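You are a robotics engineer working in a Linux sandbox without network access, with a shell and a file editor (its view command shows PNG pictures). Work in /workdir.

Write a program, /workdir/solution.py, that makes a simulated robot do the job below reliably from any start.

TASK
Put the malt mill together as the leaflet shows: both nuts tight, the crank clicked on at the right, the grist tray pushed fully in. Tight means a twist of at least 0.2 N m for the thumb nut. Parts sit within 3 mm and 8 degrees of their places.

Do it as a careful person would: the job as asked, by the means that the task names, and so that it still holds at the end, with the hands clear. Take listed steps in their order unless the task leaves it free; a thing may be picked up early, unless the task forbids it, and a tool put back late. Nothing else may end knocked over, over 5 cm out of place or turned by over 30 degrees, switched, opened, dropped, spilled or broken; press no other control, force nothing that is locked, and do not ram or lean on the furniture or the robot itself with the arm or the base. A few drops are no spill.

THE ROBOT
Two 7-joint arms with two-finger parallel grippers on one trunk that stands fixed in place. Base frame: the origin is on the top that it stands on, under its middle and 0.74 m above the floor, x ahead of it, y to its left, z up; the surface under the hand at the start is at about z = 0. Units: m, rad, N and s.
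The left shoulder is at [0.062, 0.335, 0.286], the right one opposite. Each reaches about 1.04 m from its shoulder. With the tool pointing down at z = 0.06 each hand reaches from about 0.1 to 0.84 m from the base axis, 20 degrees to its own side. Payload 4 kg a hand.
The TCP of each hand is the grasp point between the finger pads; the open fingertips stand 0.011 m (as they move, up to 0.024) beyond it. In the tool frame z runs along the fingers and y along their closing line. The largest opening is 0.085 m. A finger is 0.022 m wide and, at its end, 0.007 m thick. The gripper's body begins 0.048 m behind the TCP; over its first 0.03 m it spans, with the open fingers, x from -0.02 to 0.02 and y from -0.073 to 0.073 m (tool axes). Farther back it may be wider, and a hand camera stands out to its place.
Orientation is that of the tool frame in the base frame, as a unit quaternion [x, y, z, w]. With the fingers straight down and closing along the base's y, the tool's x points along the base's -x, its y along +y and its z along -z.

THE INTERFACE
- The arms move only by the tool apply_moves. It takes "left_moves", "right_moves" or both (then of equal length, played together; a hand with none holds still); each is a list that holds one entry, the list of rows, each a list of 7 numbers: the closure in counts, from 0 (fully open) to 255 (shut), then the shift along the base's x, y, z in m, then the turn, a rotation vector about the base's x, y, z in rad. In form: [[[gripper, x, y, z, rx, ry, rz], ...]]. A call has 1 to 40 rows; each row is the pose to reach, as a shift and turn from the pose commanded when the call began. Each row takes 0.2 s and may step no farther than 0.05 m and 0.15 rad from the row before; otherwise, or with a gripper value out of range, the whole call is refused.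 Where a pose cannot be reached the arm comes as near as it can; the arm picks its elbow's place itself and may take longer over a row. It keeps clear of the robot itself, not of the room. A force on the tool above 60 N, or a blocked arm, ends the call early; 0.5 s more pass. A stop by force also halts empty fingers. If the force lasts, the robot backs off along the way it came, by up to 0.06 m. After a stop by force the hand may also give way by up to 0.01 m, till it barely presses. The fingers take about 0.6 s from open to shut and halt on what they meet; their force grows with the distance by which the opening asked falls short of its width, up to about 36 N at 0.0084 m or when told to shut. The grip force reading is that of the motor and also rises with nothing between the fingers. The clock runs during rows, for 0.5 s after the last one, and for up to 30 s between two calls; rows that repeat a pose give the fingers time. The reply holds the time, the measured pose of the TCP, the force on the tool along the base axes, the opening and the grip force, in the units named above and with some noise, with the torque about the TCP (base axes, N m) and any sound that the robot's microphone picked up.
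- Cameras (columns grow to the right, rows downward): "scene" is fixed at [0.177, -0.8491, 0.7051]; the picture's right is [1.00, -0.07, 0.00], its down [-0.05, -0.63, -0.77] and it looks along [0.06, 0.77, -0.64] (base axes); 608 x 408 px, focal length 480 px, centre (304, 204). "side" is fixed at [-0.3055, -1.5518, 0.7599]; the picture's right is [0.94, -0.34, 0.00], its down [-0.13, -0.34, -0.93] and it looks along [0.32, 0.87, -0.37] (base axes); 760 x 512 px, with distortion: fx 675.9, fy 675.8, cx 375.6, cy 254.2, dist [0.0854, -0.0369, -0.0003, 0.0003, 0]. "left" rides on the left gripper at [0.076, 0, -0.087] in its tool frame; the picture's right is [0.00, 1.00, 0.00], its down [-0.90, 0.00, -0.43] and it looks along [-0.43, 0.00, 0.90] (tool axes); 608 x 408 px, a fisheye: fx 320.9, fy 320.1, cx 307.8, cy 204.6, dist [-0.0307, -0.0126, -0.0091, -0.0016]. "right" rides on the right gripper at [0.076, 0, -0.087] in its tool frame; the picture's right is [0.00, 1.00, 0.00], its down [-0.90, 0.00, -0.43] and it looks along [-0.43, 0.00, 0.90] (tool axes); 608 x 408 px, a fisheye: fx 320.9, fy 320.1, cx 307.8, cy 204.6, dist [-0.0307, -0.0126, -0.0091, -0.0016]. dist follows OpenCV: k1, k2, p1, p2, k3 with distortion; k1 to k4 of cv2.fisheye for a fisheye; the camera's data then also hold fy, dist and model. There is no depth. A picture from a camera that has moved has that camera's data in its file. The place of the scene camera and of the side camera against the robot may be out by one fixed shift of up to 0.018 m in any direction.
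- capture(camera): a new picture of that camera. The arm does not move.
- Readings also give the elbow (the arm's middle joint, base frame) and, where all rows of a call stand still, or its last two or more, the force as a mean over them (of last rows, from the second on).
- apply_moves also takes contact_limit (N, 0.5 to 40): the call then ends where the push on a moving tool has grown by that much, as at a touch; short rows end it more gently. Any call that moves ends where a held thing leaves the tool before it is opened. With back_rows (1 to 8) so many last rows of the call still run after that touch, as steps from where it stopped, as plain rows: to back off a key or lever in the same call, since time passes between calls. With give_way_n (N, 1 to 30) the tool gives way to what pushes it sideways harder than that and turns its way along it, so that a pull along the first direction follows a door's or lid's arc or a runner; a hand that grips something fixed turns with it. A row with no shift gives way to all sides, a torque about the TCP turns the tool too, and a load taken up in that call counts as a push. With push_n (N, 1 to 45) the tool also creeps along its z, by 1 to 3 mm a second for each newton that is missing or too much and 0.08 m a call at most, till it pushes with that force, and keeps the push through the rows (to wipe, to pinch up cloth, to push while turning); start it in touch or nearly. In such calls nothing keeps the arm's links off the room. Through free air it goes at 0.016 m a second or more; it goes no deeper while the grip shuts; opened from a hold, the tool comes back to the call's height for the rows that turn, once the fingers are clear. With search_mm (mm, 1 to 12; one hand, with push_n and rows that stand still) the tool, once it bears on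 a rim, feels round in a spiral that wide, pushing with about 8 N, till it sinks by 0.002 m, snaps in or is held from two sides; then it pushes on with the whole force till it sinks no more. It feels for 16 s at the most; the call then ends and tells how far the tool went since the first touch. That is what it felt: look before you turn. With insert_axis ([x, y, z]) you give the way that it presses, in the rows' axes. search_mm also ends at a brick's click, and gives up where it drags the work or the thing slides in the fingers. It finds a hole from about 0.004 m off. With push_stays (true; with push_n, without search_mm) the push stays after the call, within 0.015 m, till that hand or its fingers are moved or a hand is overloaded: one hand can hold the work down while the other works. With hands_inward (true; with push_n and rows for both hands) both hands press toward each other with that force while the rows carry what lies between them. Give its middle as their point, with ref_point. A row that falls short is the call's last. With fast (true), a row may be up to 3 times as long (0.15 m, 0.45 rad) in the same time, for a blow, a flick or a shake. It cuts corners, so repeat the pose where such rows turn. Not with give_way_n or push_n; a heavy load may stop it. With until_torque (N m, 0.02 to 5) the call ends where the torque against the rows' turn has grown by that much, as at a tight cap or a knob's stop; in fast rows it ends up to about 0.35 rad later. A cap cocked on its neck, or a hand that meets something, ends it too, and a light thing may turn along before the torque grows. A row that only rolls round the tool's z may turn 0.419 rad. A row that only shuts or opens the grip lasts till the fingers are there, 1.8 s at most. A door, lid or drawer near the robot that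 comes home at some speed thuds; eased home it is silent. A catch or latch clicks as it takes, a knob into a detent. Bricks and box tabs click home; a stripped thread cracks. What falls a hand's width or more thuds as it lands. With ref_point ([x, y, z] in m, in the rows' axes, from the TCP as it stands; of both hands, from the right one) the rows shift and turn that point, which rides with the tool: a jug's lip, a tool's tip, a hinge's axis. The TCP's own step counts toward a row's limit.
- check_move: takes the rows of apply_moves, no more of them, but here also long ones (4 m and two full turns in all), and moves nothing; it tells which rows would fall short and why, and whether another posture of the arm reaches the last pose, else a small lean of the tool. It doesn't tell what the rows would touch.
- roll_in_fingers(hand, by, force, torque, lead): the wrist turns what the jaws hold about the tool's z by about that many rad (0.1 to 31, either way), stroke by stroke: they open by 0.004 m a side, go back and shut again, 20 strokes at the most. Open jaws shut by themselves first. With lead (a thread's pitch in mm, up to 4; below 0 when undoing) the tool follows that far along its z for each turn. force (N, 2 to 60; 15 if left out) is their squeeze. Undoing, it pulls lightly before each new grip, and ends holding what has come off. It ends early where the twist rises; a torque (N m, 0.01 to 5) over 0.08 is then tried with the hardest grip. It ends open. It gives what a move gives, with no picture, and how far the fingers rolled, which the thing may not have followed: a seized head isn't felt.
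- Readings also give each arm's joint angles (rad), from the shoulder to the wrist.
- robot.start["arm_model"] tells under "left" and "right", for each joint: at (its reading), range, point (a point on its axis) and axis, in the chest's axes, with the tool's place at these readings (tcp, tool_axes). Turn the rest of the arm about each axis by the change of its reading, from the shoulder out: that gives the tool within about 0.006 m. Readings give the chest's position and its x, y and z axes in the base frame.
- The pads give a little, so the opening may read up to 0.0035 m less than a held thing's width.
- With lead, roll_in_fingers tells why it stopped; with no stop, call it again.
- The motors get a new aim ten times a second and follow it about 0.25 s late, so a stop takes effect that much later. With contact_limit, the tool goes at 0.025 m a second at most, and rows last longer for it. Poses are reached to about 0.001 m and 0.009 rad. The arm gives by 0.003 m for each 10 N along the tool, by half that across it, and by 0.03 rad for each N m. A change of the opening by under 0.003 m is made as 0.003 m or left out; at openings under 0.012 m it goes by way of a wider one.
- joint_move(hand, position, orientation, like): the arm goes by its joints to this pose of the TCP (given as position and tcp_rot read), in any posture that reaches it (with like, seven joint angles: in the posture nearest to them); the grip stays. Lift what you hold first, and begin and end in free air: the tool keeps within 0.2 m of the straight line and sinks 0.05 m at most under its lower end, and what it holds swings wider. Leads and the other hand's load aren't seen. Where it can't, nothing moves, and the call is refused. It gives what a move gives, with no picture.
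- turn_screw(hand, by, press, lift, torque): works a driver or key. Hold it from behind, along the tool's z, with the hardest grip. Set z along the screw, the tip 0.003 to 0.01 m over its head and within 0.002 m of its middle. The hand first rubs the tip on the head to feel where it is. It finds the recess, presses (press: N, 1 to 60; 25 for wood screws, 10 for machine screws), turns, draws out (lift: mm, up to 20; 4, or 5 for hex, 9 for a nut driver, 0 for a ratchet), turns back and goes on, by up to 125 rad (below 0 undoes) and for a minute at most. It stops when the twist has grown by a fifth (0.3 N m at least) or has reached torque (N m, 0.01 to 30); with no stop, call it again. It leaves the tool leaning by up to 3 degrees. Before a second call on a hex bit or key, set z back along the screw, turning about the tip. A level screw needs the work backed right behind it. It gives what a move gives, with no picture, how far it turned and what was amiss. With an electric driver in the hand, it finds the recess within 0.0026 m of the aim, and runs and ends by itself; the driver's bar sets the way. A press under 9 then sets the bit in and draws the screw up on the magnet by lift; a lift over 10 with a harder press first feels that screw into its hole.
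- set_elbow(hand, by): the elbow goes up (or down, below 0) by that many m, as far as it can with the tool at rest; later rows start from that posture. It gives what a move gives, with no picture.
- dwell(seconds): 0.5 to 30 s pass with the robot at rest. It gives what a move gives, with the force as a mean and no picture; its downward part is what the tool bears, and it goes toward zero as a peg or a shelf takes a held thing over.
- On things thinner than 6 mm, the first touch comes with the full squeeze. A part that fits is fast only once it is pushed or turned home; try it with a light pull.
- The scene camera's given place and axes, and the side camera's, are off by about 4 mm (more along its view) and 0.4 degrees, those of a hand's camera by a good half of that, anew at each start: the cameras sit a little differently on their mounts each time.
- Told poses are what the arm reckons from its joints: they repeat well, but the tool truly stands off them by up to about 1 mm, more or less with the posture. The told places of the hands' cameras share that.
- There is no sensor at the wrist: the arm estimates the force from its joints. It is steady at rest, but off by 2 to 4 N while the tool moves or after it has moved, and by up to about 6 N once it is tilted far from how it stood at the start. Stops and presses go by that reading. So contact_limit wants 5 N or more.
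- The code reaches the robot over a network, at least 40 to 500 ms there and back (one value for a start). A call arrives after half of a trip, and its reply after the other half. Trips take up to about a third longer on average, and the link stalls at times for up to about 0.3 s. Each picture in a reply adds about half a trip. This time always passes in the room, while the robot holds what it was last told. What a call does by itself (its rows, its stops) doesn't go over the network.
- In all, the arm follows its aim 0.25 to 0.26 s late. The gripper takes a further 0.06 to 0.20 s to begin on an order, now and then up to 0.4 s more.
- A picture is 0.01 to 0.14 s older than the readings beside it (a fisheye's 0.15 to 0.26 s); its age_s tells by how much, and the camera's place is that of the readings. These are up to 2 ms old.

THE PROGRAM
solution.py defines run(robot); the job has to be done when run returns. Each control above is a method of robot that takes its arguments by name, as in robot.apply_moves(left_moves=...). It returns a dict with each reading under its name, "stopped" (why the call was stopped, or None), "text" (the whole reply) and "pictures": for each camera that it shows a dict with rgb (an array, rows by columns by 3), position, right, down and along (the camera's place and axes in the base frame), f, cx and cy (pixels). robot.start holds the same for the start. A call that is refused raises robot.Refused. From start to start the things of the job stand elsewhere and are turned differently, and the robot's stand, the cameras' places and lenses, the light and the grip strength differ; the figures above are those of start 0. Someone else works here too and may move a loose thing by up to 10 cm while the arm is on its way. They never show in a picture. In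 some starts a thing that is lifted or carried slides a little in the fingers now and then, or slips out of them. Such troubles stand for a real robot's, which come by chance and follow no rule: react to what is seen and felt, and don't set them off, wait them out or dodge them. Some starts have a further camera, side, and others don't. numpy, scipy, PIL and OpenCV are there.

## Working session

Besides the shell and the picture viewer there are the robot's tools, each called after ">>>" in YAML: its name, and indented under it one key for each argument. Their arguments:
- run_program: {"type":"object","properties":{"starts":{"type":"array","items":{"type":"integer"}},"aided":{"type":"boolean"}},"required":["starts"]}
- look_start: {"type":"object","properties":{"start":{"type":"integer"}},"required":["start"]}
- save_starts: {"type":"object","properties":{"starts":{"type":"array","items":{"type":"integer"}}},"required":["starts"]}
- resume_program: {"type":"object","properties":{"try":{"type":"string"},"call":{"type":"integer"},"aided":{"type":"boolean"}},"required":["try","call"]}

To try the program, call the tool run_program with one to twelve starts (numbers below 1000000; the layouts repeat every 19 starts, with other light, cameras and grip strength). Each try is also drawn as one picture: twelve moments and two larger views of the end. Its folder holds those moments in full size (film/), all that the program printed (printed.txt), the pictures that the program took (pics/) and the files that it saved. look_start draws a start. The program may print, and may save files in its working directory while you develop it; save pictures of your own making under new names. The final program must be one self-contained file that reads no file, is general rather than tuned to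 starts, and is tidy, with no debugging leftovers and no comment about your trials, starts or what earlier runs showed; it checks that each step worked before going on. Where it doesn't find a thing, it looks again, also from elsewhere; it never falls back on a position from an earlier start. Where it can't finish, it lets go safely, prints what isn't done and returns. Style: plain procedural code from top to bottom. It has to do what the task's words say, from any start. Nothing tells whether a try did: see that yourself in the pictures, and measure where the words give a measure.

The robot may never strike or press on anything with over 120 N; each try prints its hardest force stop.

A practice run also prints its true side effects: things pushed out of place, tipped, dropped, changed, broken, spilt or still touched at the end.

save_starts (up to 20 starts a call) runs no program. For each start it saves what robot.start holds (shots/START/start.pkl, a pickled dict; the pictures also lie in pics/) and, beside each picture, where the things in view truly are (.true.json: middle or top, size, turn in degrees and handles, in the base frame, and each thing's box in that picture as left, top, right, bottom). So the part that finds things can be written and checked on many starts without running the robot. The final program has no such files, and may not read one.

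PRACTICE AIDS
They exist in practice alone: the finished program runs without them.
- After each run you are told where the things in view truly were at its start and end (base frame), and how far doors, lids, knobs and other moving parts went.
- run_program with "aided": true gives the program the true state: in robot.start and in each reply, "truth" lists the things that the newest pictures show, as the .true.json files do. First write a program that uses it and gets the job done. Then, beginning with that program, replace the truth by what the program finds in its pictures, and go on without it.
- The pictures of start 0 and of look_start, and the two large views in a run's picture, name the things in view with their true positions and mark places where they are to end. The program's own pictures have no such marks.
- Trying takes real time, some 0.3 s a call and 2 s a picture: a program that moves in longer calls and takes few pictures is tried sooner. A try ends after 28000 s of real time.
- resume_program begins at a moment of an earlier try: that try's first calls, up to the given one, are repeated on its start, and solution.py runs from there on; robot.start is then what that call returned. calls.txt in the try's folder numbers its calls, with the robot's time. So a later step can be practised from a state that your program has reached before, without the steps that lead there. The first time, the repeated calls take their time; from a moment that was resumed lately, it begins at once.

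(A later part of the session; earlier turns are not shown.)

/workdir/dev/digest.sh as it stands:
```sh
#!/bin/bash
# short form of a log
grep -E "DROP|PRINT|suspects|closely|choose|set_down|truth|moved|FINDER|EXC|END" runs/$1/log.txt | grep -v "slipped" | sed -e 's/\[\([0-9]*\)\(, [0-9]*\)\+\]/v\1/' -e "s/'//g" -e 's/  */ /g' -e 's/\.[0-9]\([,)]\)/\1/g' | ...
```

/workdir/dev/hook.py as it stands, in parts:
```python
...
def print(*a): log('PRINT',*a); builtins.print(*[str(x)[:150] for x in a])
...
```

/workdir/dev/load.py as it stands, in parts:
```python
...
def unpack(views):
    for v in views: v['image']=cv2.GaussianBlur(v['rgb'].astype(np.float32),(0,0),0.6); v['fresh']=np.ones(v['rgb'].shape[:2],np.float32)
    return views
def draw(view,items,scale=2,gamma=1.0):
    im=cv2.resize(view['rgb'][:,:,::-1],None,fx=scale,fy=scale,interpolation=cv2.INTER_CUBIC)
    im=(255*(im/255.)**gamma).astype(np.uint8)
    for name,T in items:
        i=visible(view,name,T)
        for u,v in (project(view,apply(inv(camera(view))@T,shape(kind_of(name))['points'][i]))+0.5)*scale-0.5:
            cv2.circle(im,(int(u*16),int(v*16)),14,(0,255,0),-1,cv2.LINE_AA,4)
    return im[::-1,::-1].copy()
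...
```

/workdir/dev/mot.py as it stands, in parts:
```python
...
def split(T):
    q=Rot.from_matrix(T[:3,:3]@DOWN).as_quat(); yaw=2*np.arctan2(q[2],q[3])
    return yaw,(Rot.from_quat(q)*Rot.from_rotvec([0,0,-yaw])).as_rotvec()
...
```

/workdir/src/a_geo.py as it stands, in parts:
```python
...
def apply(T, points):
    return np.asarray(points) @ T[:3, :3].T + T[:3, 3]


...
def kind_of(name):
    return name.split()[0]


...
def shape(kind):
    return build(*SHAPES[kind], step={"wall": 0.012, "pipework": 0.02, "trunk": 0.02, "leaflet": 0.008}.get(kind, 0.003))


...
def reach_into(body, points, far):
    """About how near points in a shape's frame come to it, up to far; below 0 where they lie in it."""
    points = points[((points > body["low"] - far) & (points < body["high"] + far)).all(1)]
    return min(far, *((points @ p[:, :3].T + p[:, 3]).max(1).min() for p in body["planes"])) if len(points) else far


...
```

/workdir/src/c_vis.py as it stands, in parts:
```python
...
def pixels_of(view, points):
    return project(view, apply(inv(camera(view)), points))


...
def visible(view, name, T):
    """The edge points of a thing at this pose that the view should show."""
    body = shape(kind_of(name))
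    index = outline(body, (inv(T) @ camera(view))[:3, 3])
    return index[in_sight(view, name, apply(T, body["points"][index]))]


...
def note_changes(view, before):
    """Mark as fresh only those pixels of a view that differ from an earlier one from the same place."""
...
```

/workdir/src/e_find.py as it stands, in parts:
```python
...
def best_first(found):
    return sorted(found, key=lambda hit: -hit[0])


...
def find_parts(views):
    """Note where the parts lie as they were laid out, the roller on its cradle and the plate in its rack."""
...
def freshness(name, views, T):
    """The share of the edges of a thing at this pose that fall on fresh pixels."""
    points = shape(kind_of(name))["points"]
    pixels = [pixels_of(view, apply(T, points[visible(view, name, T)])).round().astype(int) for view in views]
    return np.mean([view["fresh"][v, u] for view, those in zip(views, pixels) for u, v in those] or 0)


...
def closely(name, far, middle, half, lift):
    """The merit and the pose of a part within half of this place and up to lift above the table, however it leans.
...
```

```bash
cd /workdir; dev/digest.sh 026_start118 140
```

```text
 choose roller of 1 cpu 0.9 checks 2 (left, lean, 0, 0, to, (397,70,91), 0)
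 suspects v13 [(398,70,90), (572,-466,17), (455,-175,17)]
 closely v19 (398,70,90) 0.01 ((330,137,17), 0) cpu 23
 closely v22 (572,-466,17) 0 False cpu 6
 closely v25 (455,-175,17) 0.05 ((445,-193,21), 40) cpu 5
 truth [([0.446, -0.191, 0.023], 180, 90)]
FINDER MISSED
 closely v28 (446,-191,23) 0.05 ((446,-192,22), 39) cpu 5
 choose roller of 1 cpu 0.8 checks 2 (right, lean, 16, 23, to, (397,70,91), 0)
DROP roller row 7/15 from (428,-42,157)
 suspects v32 [(426,-62,17), (398,70,90)]
 closely v38 (426,-62,17) 0.35 ((426,-63,17), 0) cpu 6
 truth [([0.426, -0.061, 0.017], 178, 90)]
FINDER ok
 choose roller of 1 cpu 0.6 checks 2 (right, lean, 11, 11, to, (397,70,91), 0)
 choose plate of 2 cpu 1.4 checks 2 (right, lean, 0, 0, to, (418,70,68), 0)
DROP plate row 10/29 from (321,-9,100)
 suspects v45 [(269,-54,36), (222,33,36), (447,-185,3), (398,70,90)]
 closely v51 (269,-54,36) 0.12 ((266,-67,56), 110) cpu 3
 closely v54 (222,33,36) 0.3 ((229,29,28), 0) cpu 4
 closely v57 (447,-185,3) 0.11 ((427,-178,22), 47) cpu 4
 closely v60 (398,70,90) 0.01 ((380,68,243), 45) cpu 15
 truth [([0.228, 0.029, 0.028], 153, 180)]
FINDER ok
 choose plate of 2 cpu 0.6 checks 2 (left, lean, 0, 0, to, (418,70,68), 0)
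PRINT plate: it is not where it was
 suspects v64 [(264,-48,36), (222,32,36), (448,-185,3), (398,70,90)]
 closely v70 (264,-48,36) 0.16 ((269,-54,49), 110) cpu 4
 closely v73 (222,32,36) 0.39 ((235,24,36), 90) cpu 4
 closely v76 (448,-185,3) 0.12 ((426,-178,22), 47) cpu 4
 closely v79 (398,70,90) 0.01 ((378,82,238), 59) cpu 15
 truth [([0.228, 0.029, 0.028], 153, 180)]
FINDER WRONG
 closely v82 (228,29,28) 0.32 ((229,30,53), 8) cpu 4
 choose plate of 2 cpu 1.1 checks 2 (left, lean, 8, 0, to, (418,70,68), 0)
PRINT plate: it is not where it was
 suspects v86 [(264,-64,36), (222,33,36), (448,-185,3), (398,70,90)]
 closely v92 (264,-64,36) 0.17 ((258,-59,39), 15) cpu 4
 closely v95 (222,33,36) 0.4 ((235,25,36), 90) cpu 4
 closely v98 (448,-185,3) 0.11 ((423,-177,17), 60) cpu 4
 closely v101 (398,70,90) 0.02 ((451,70,3), 90) cpu 15
 truth [([0.228, 0.029, 0.028], 153, 180)]
FINDER WRONG
 closely v104 (228,29,28) 0.29 ((230,34,28), 10) cpu 4
 choose plate of 2 cpu 0.6 checks 2 (left, lean, 10, 0, to, (418,70,68), 0)
PRINT plate: it is not where it was
PRINT FAILED plate
 choose cap 1 of 4 cpu 0.7 checks 2 (left, lean, 11, 11, to, (398,110,98), 0)
DROP cap 1 row 9/13 from (397,100,160)
 moved [(plate, (234,36,0), (247,20,36))]
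 suspects v109 [(425,-181,9), (274,-73,9), (398,70,90)]
 closely v115 (425,-181,9) 0.13 ((429,-182,22), 55) cpu 3
 closely v118 (274,-73,9) 0.42 ((270,-61,22), 75) cpu 3
 closely v121 (398,70,90) 0.05 ((331,33,188), 135) cpu 12
 truth [([0.558, 0.366, 0.006], -8, 0), ([0.424, 0.075, 0.035], 70, 112)]
FINDER WRONG
 closely v124 (424,75,35) 0.39 ((430,79,33), 76) cpu 4
 choose cap 1 of 8 cpu 0.6 checks 0 None
 choose cap 1 of 96 cpu 2.2 checks 0 None
 choose cap 1 of 96 cpu 2.1 checks 0 None
PRINT cap 1: no hand can take it
PRINT FAILED cap 1
 choose cap 2 of 4 cpu 0.8 checks 2 (left, lean, 0, 0, to, (398,110,98), 0)
DROP cap 2 row 11/16 from (419,127,160)
 moved [(plate, (247,20,36), (248,20,36)), (cap 1, (436,77,31), (263,-54,9))]
 suspects v128 [(453,315,6), (398,70,90)]
 closely v134 (453,315,6) 0.66 ((453,315,6), 0) cpu 3
 truth [([0.452, 0.315, 0.006], -19, 0), ([0.424, 0.075, 0.035], 70, 112)]
FINDER ok
 choose cap 2 of 4 cpu 0.7 checks 2 (left, lean, 0, 0, to, (398,110,98), 0)
 choose nut 1 of 16 cpu 2.2 checks 2 (right, lean, 0, 0, to, (377,110,116), 0)
DROP nut 1 row 2/13 from (244,240,80)
 moved [(plate, (248,20,36), (247,20,36)), (cap 1, (263,-54,9), (263,-66,9))]
 suspects v141 [(237,241,7), (437,70,13), (398,70,90), (459,-209,7)]
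 closely v147 (237,241,7) 0.53 ((237,241,7), 180) cpu 2
 truth [([0.236, 0.24, 0.007], -75, 180), ([0.157, 0.159, 0.007], -87, 0)]
FINDER ok
 choose nut 1 of 16 cpu 0.1 checks 0 None
 choose nut 1 of 128 cpu 9.7 checks 0 None
 choose nut 1 of 128 cpu 2.3 checks 2 (right, lean, 0, 0, to, (260,300,14), 180)
 set_down t1351.4 right
 choose nut 1 of 16 cpu 0.1 checks 0 None
 choose nut 1 of 128 cpu 15.4 checks 0 None
 choose nut 1 of 128 cpu 1.4 checks 2 (right, lean, 0, 0, to, (380,-50,14), 180)
 set_down t1397.4 right
 choose nut 1 of 16 cpu 0.1 checks 0 None
 choose nut 1 of 128 cpu 2.9 checks 2 (left, lean, 34, 56, to, (260,-250,12), 90)
 set_down t1439.2 left
 choose nut 1 of 16 cpu 2.0 checks 2 (right, lean, 45, 45, to, (377,110,116), 0)
 choose nut 2 of 8 cpu 0.8 checks 2 (right, lean, 0, 0, to, (376,30,116), 0)
DROP nut 2 row 10/14 from (369,38,160)
 moved [(plate, (247,20,36), (247,20,36)), (cap 1, (263,-66,9), (264,-62,9))]
 suspects v160 [(333,51,7), (444,71,7), (398,70,90), (235,25,7)]
 closely v166 (333,51,7) 0.66 ((334,51,7), 0) cpu 3
 truth [([0.376, 0.11, 0.123], 78, 0), ([0.333, 0.05, 0.007], 46, 0)]
FINDER ok
 choose nut 2 of 8 cpu 2.3 checks 2 (left, lean, 11, 11, to, (376,30,116), 0)
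 choose hopper of 2 cpu 1.1 checks 2 (left, lean, 0, 0, to, (418,70,110), 0)
DROP hopper row 17/18 from (419,70,138)
 moved [(plate, (247,20,36), (247,20,36)), (cap 1, (264,-62,9), (263,-67,9))]
 suspects v173 [(398,70,90), (442,85,63), (383,54,63), (480,76,46)]
 closely v179 (398,70,90) 0.31 ((432,70,156), 20) cpu 40
 closely v182 (442,85,63) 0.06 ((478,65,90), 132) cpu 12
 closely v185 (383,54,63) 0 False cpu 12
 closely v188 (480,76,46) 0.08 ((491,40,89), 57) cpu 12
 truth [([0.432, 0.07, 0.155], -90, 20), ([0.43, 0.07, 0.156], -90, 17), ([0.427, 0.075, 0.159], -88, 13), ([0.42, 0.067, 0.151], -89, 5), (
FINDER ok
 choose hopper of 2 cpu 0.4 checks 2 (left, lean, 20, 0, to, (418,70,110), 0)
PRINT hopper: it is not where it was
 moved [(plate, (247,20,36), (443,-7,36)), (cap 1, (263,-67,9), (263,-62,9))]
 suspects v192 [(495,17,63), (398,70,90), (543,-7,46), (464,18,46)]
 closely v198 (495,17,63) 0.45 ((504,23,58), 77) cpu 12
 truth [([0.504, 0.024, 0.058], -123, 77)]
FINDER ok
 choose hopper of 2 cpu 1.7 checks 2 (right, lean, 43, 34, to, (418,70,110), 0)
PRINT hopper: it does not sit on its seat
 moved [(plate, (443,-7,36), (248,20,36)), (cap 1, (263,-62,9), (263,-66,9))]
 suspects v205 [(436,81,63), (528,76,63), (398,70,90), (481,61,46)]
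 closely v211 (436,81,63) 0 False cpu 12
 closely v214 (528,76,63) 0.07 ((514,74,100), 91) cpu 12
 closely v217 (398,70,90) 0.07 ((444,7,216), 61) cpu 42
 closely v220 (481,61,46) 0.13 ((506,90,62), 75) cpu 12
 truth [([0.424, 0.066, 0.15], 90, 11), ([0.422, 0.071, 0.154], 90, 6), ([0.418, 0.068, 0.151], 91, 2), ([0.411, 0.068, 0.154], 90, 11), ([0
FINDER MISSED
 closely v223 (496,109,58) 0.32 ((497,109,57), 152) cpu 22
 choose hopper of 2 cpu 0.1 checks 0 None
 choose hopper of 96 cpu 0.3 checks 0 None
 choose hopper of 96 cpu 0.2 checks 0 None
PRINT hopper: no hand can take it
PRINT FAILED hopper
 choose guard of 2 cpu 2.6 checks 2 (right, lean, 22, 22, to, (418,70,174), 0)
DROP guard row 17/21 from (418,78,180)
 moved [(plate, (248,20,36), (248,19,36)), (cap 1, (263,-66,9), (263,-66,9))]
 suspects v227 [(398,70,90), (541,-65,25), (499,-131,25), (442,98,14)]
 closely v233 (398,70,90) 0.12 ((442,135,58), 90) cpu 27
 closely v236 (541,-65,25) 0.1 ((509,-89,79), 105) cpu 8
 closely v239 (499,-131,25) 0.1 ((533,-131,80), 62) cpu 8
 closely v242 (442,98,14) 0.08 ((421,136,99), 74) cpu 10
 truth [([0.443, 0.09, 0.12], -95, 15)]
FINDER MISSED
 closely v245 (443,90,120) 0.3 ((443,90,120), 15) cpu 15
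 choose guard of 2 cpu 0.4 checks 2 (left, lean, 11, 11, to, (418,70,174), 0)
PRINT guard: it does not sit on its seat
 moved [(plate, (248,19,36), (247,20,36)), (cap 1, (263,-66,9), (264,-60,9))]
 suspects v251 [(398,70,90), (542,-63,25), (449,59,14), (499,-131,25)]
 closely v257 (398,70,90) 0.13 ((441,-1,62), 89) cpu 27
 closely v260 (542,-63,25) 0.1 ((532,-87,88), 75) cpu 9
 closely v263 (449,59,14) 0 False cpu 10
 closely v266 (499,-131,25) 0.1 ((533,-131,80), 62) cpu 9
 truth [([0.44, 0.063, 0.119], -85, 15)]
FINDER MISSED
 closely v269 (440,63,119) 0.26 ((441,64,119), 14) cpu 16
 choose guard of 2 cpu 0.4 checks 2 (left, lean, 8, 11, to, (418,70,174), 0)
PRINT guard: it does not sit on its seat
 moved [(plate, (247,20,36), (247,20,36)), (cap 1, (264,-60,9), (262,-59,9))]
 suspects v275 [(398,70,90), (496,79,25), (434,56,14), (431,-181,14)]
 truth [([0.463, 0.069, 0.099], -83, 74)]
PRINT time is up
END t 2769.8 real 2403 2
```

```bash
cd /workdir; cat > dev/case.py <<'E'
# offline replay of closely() cases.  usage: case.py run [first close view id ...]
exec(open('/workdir/dev/load.py').read())
import sys,warnings
def m0(v): return '('+','.join(f'{x/MM:.0f}' for x in v)+')'
def tilt(T): return round(np.degrees(np.arccos(np.clip(T[2,2],-1,1))))
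def middle_of(name,T): b=shape(kind_of(name)); return apply(T,(b['low']+b['high'])/2)
RUNS={}
def load(run):
    if run not in RUNS: RUNS.clear(); RUNS[run]=pickle.load(open(f'/workdir/runs/{run}/views.pkl','rb'))
    return RUNS[run]
def view(run,i):
    v=dict(load(run)[0][i]); v['rgb']=cv2.imdecode(v['rgb'],1); return unpack([v])[0]
def restore(v): things.clear(); things.update(v['things']); state['mount']=v['mount']
def far_views(run,ids):
    first=[view(run,i) for i in range(6)]; out=[]
    for i in ids:
        v=view(run,i); b=min(first,key=lambda w:np.abs(w['tool']-v['tool']).sum())
        if np.abs(b['tool']-v['tool']).max()<0.02: note_changes(v,b)
        out.append(v)
    return out
def setup(run,first):
    global look_round
    c=next(c for c in load(run)[2] if c['close'][:1]==[first])
    close=[view(run,i) for i in c['close']]; restore(close[0]); far=far_views(run,c['far'])
    look_round=lambda *a:close
    return c,close,far
def crops(close,items,at,half=110,scale=2):
    ims=[]
    for v in close:
        im=draw(v,items,scale,0.8)[::-1,::-1]; u,w=(pixels_of(v,np.array(at))*scale).round().astype(int); h=half*scale
        ims.append(cv2.copyMakeBorder(im,900,900,900,900,0)[w+900-h:w+900+h,u+900-h:u+900+h])
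    return np.hstack(ims+[ims[0]*0]*(3-len(ims)))
if __name__=='__main__':
    ims=[]
    for a in sys.argv[1:]:
        if '_' in a: run=a; continue
        c,close,far=setup(run,int(a)); name=c['name']; t0=time.time(); m,T=closely(name,far,*c['place'])
        print(run,a,name,m0(c['place'][0]),'->',round(m,2),T is not None and (m0(middle_of(name,T)),tilt(T)),'truth',[(m0(t[0]),t[2]) for t in c['truth'][-2:]],f'{time.time()-t0:.0f}s',flush=True)
        ims.append(crops(close,[(name,T)] if T is not None else [],c['place'][0]))
    cv2.imwrite('/workdir/pics/v.png',np.vstack(ims))
E
python dev/case.py 026_start110 126 193 026_start118 73 124
```

```text
026_start110 126 hopper (470,189,42) -> 0.18 ('(465,172,76)', 75) truth [('(470,190,42)', 0)] 11s
026_start110 193 guard (351,196,25) -> 0.44 ('(358,193,36)', 33) truth [('(345,198,16)', 147)] 9s
026_start118 73 plate (222,32,36) -> 0.39 ('(235,24,36)', 90) truth [('(228,29,28)', 180)] 3s
026_start118 124 cap 1 (424,75,35) -> 0.39 ('(430,79,33)', 76) truth [('(558,366,6)', 0), ('(424,75,35)', 112)] 3s/workdir/src/c_vis.py:251: RuntimeWarning: invalid value encountered in scalar divide
  found.append((best[up, i, j] / 100 / len(points), T))
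```

View /workdir/pics/v.png

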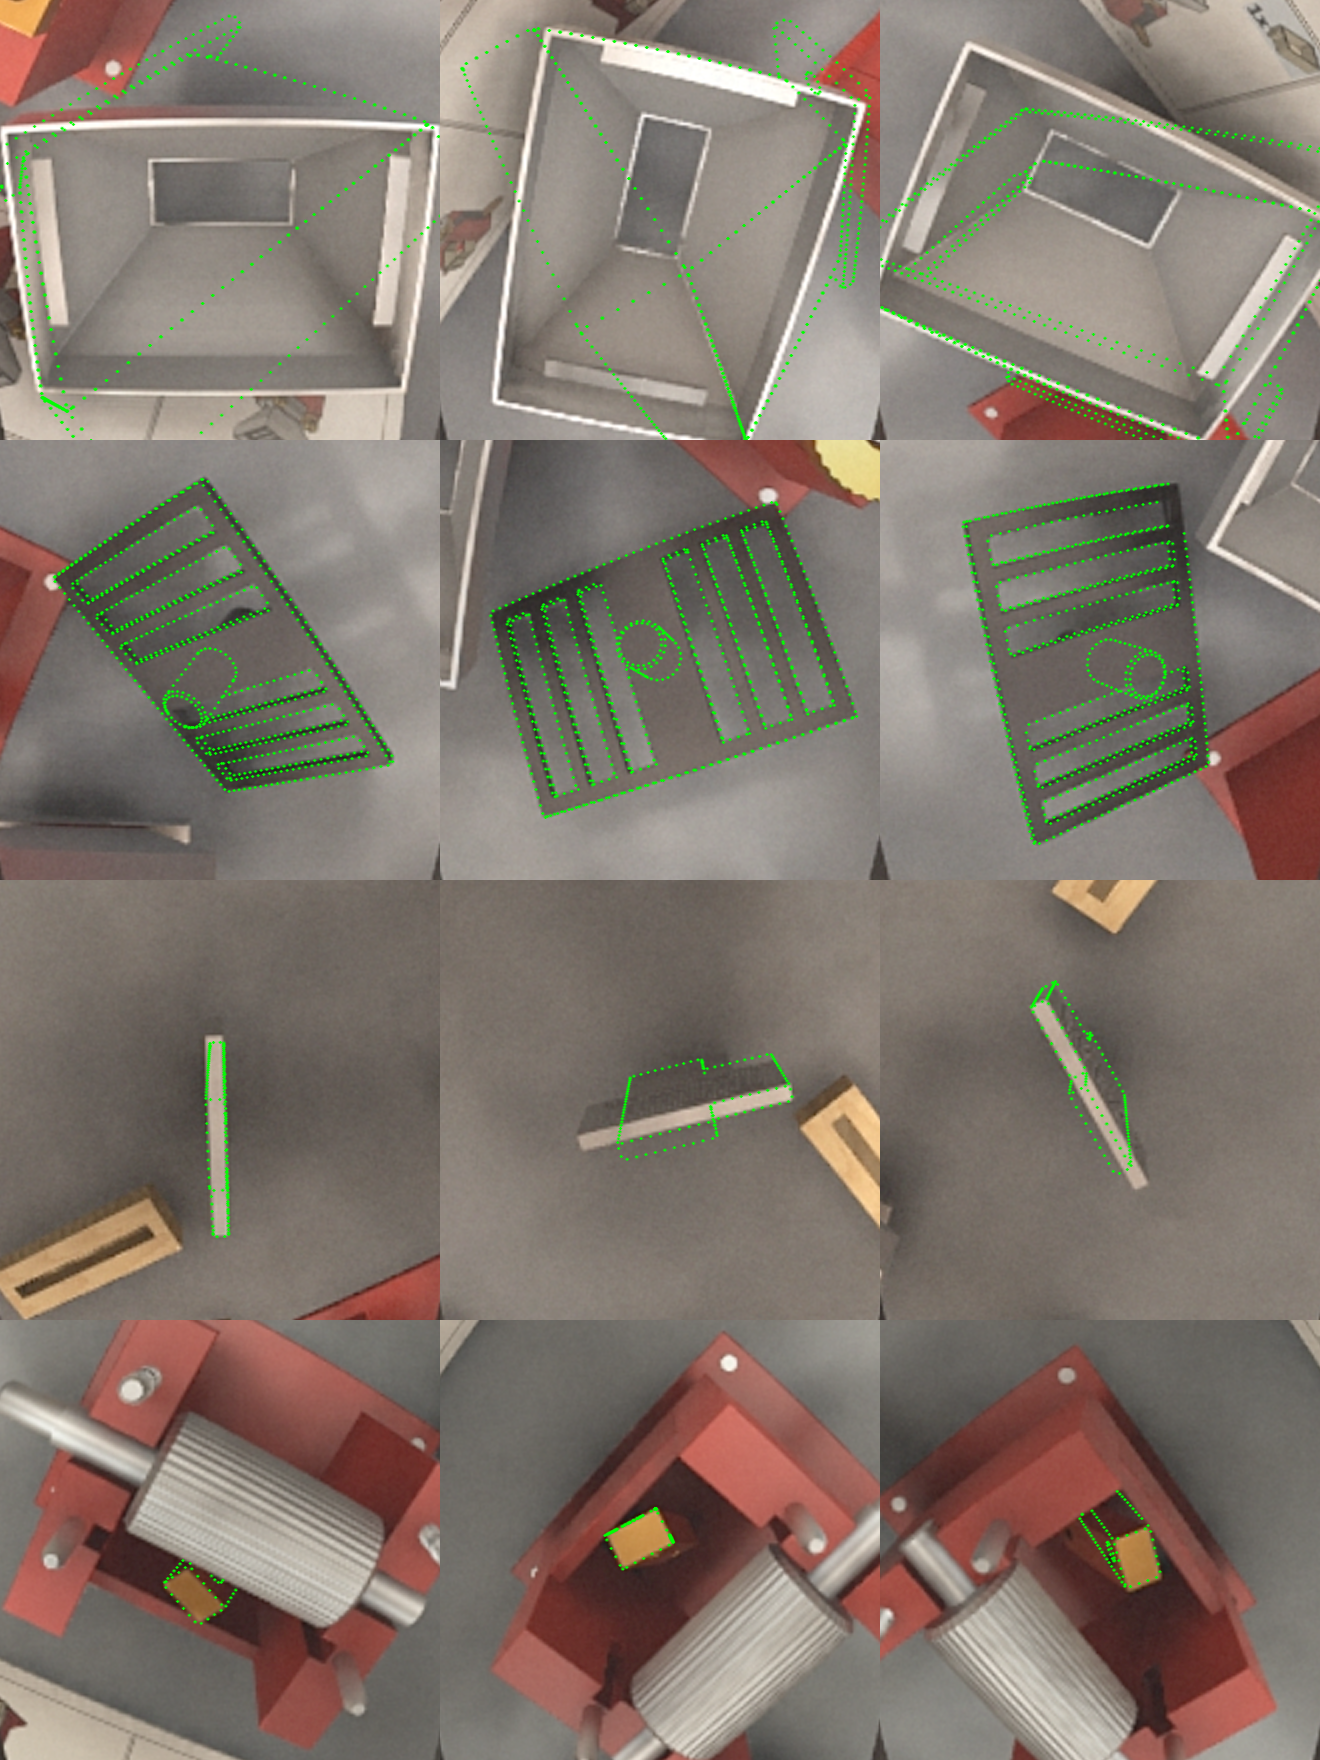

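```bash
cd /workdir; cat > dev/c2.py <<'E'
exec(open('/workdir/dev/case.py').read().split("if __name__")[0])
run=sys.argv[1]; c,close,far=setup(run,int(sys.argv[2])); name=c['name']
_pl=plausible
def plausible(n,v,T):
    pts=apply(T,shape(kind_of(n))['points'])
    s=min((reach_into(shape(kind_of(o)),apply(inv(at),pts),0),o) for o,at in things.items())
    print(m0(middle_of(n,T)),tilt(T),'b',round(fit(n,v,T,[1e-5]*6)[1],2),'fresh',round(freshness(n,far,T),2),'n',sum(len(visible(w,n,T)) for w in v),'sunk',round(s[0]/MM,1),s[1],'low',round(pts[:,2].min()/MM,1),_pl(n,v,T)); return _pl(n,v,T)
closely(name,far,*c['place']); print(c['truth'][-2:], m0(things['leaflet'][:3,3]))
E
python dev/c2.py 026_start110 126 | cut -c1-110| sed -n '1,12p;$p'; python dev/s1.py 026_start118 026_start110
```

```text
(470,189,42) 0 b 0.63 fresh 1.0 n 2355 sunk -4.6 leaflet low 0.0 False
(478,175,42) 0 b 0.37 fresh 0.98 n 2292 sunk -10.9 leaflet low 0.0 False
(458,183,33) 66 b 0.16 fresh 0.98 n 1829 sunk -8.7 leaflet low -0.0 False
(494,167,56) 78 b 0.15 fresh 0.98 n 1660 sunk -18.7 leaflet low -0.0 False
(489,200,56) 78 b 0.13 fresh 0.98 n 1775 sunk -15.0 leaflet low 0.0 False
(467,167,33) 66 b 0.13 fresh 0.96 n 1709 sunk -15.7 leaflet low -0.0 False
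(489,195,79) 45 b 0.13 fresh 0.91 n 2498 sunk -11.4 leaflet low 16.9 False
(466,171,68) 46 b 0.12 fresh 0.98 n 2536 sunk 0.0 cap 1 low 5.9 True
(470,189,42) 0 b 0.63 fresh 1.0 n 2355 sunk -4.5 leaflet low -0.2 False
(460,171,60) 59 b 0.18 fresh 0.99 n 2373 sunk -0.2 frame low -1.4 True
(471,170,68) 60 b 0.13 fresh 0.99 n 2059 sunk -9.1 leaflet low 6.5 False
(461,203,81) 60 b 0.14 fresh 0.93 n 2212 sunk -2.8 leaflet low 19.2 True
[([0.47, 0.19, 0.042], -61.0, 0)] (493,112,0)
026_start118 18s ho35/0 tr33/5 gu31/6 ro18/0 cr31/11 ra46/12 ca39/10 ca34/10 nu49/0 nu45/0 pl19/0 le0/0 fr0/0
026_start110 18s ho32/0 tr25/5 gu46/10 ro18/0 cr23/13 ra37/15 ca43/0 ca43/10 nu46/0 nu41/0 pl17/0 le0/0 fr0/0
```

```bash
cd /workdir; head -12 runs/026_start118/log.txt | cut -c1-700; cat > dev/c3.py <<'E'
exec(open('/workdir/dev/case.py').read().split("if __name__")[0])
run=sys.argv[1]; hi=[view(run,i) for i in range(6)]; restore(view(run,12)); th=dict(things)
for n in list(things):
    if kind_of(n) in PINCHES or n in('rack','cradle'): things.pop(n)
_s=search
def search(name,*a):
    r=_s(name,*a)
    if name=='roller': print([(round(m,3),m0(T[:3,3]),plausible(name,hi,T)) for m,T in r])
    return r
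find_parts(hi)
E
python dev/c3.py 026_start118
```

```text
  calibrate t70.5 right
     0.53 (397.4,69.0,0.0) (0.3,0.4,4.7)
  calibrate t100.3 left
     0.53 (397.9,70.5,0.0) (1.6,-1.6,2.8)
  parts {'trunk': '(0.0,0.0)', 'frame': '(397.9,70.5)', 'wall': '(400.5,67.9)', 'pipework': '(400.5,67.9)', 'leaflet': '(534.7,-12.7)', 'hopper': '(310.1,162.8)', 'tray': '(119.9,-133.4)', 'guard': '(187.0,432.5)', 'roller': '(445.3,-180.3)', 'cradle': '(445.3,-180.3)', 'crank': '(324.7,-123.9)', 'rack': '(265.6,-60.3)', 'cap 1': '(360.7,-38.3)', 'cap 2': '(559.1,366.8)', 'nut 1': '(216.1,259.4)', 'nut 2': '(157.9,159.4)', 'plate': '(265.9,-60.9)'}
persist lower_in roller real 89
  take t100.3 roller
  choose roller of 1 cpu 0.9 checks 2 ('left', 'lean', 0, 0, 'to', '(397.9,70.5,91.5)', 0)
  pick t100.3 roller left cost 0.0 w34
    fit roller v[12] b0.41 d(1.2,0.6,0.0) r(0.0,0.0,0.8) at(446.4,-179.7,22.5)
    apply t125.8 l p(446.4,-179.6,37.0) F[-0.3, 0.3, 0.5] w54.3 q[ 1.   1.   0.3  1.  -0.3  1.1 -2.3] {} 
    apply t129.3 l p(445.9,-180.2,66.6) F[-0.2, -0.2, 0.1] w0.0 q[ 1.   1.   0.3  1.  -0.3  1.1 -2.4] {} stopped in row 5 (left hand): the held thing left the tool; the commanded pose is now the measured one
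[(np.float64(0.177), '(445,-180,22)', np.True_), (np.float64(0.09), '(542,-34,22)', np.False_), (np.float64(0.087), '(539,61,22)', np.False_), (np.float64(0.077), '(266,-49,22)', np.False_), (np.float64(0.072), '(433,-210,22)', np.True_), (np.float64(0.062), '(541,-14,22)', np.False_), (np.float64(0.061), '(266,-73,23)', np.False_), (np.float64(0.055), '(263,-30,22)', np.False_)]
```

```bash
cd /workdir; cat > dev/c4.py <<'E'
exec(open('/workdir/dev/case.py').read().split("if __name__")[0])
run=sys.argv[1]; c,close,far=setup(run,int(sys.argv[2])); name=c['name']
_c=candidates
def candidates(n,l,*a):
    r=_c(n,l,*a)
    if len(l)>20:
        for i,(s,T) in enumerate(best_first(r)):
            e=min(np.linalg.norm(middle_of(n,T)-t[0]) for t in c['truth'])
            if i<6 or e<0.012: print(i,round(s,2),m0(middle_of(n,T)),tilt(T),'<--' if e<0.012 else '')
    return r
m,T=closely(name,far,*c['place']); print(m,c['truth'][-2:])
for v in close: v['rgb']=(v['rgb']*(0.4+0.6*v['fresh'][...,None])).astype(np.uint8)
cv2.imwrite('/workdir/pics/v.png',crops(close,[],c['place'][0],200,1))
E
python dev/c4.py 026_start118 233 2>/dev/null | head -30
```

```text
0 0.68 (431,141,93) 60 
1 0.68 (432,141,93) 60 
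2 0.67 (431,141,93) 60 
3 0.67 (433,141,93) 60 
4 0.59 (459,6,220) 120 
5 0.56 (444,91,254) 45 
68 0.33 (444,90,119) 15 <--
85 0.31 (438,90,119) 0 <--
89 0.3 (438,87,123) 15 <--
94 0.3 (444,90,119) 15 <--
101 0.29 (440,87,111) 30 <--
105 0.28 (440,85,128) 15 <--
136 0.32 (442,93,130) 150 <--
0.123869054 [([0.443, 0.09, 0.12], -95.0, 15)]
```

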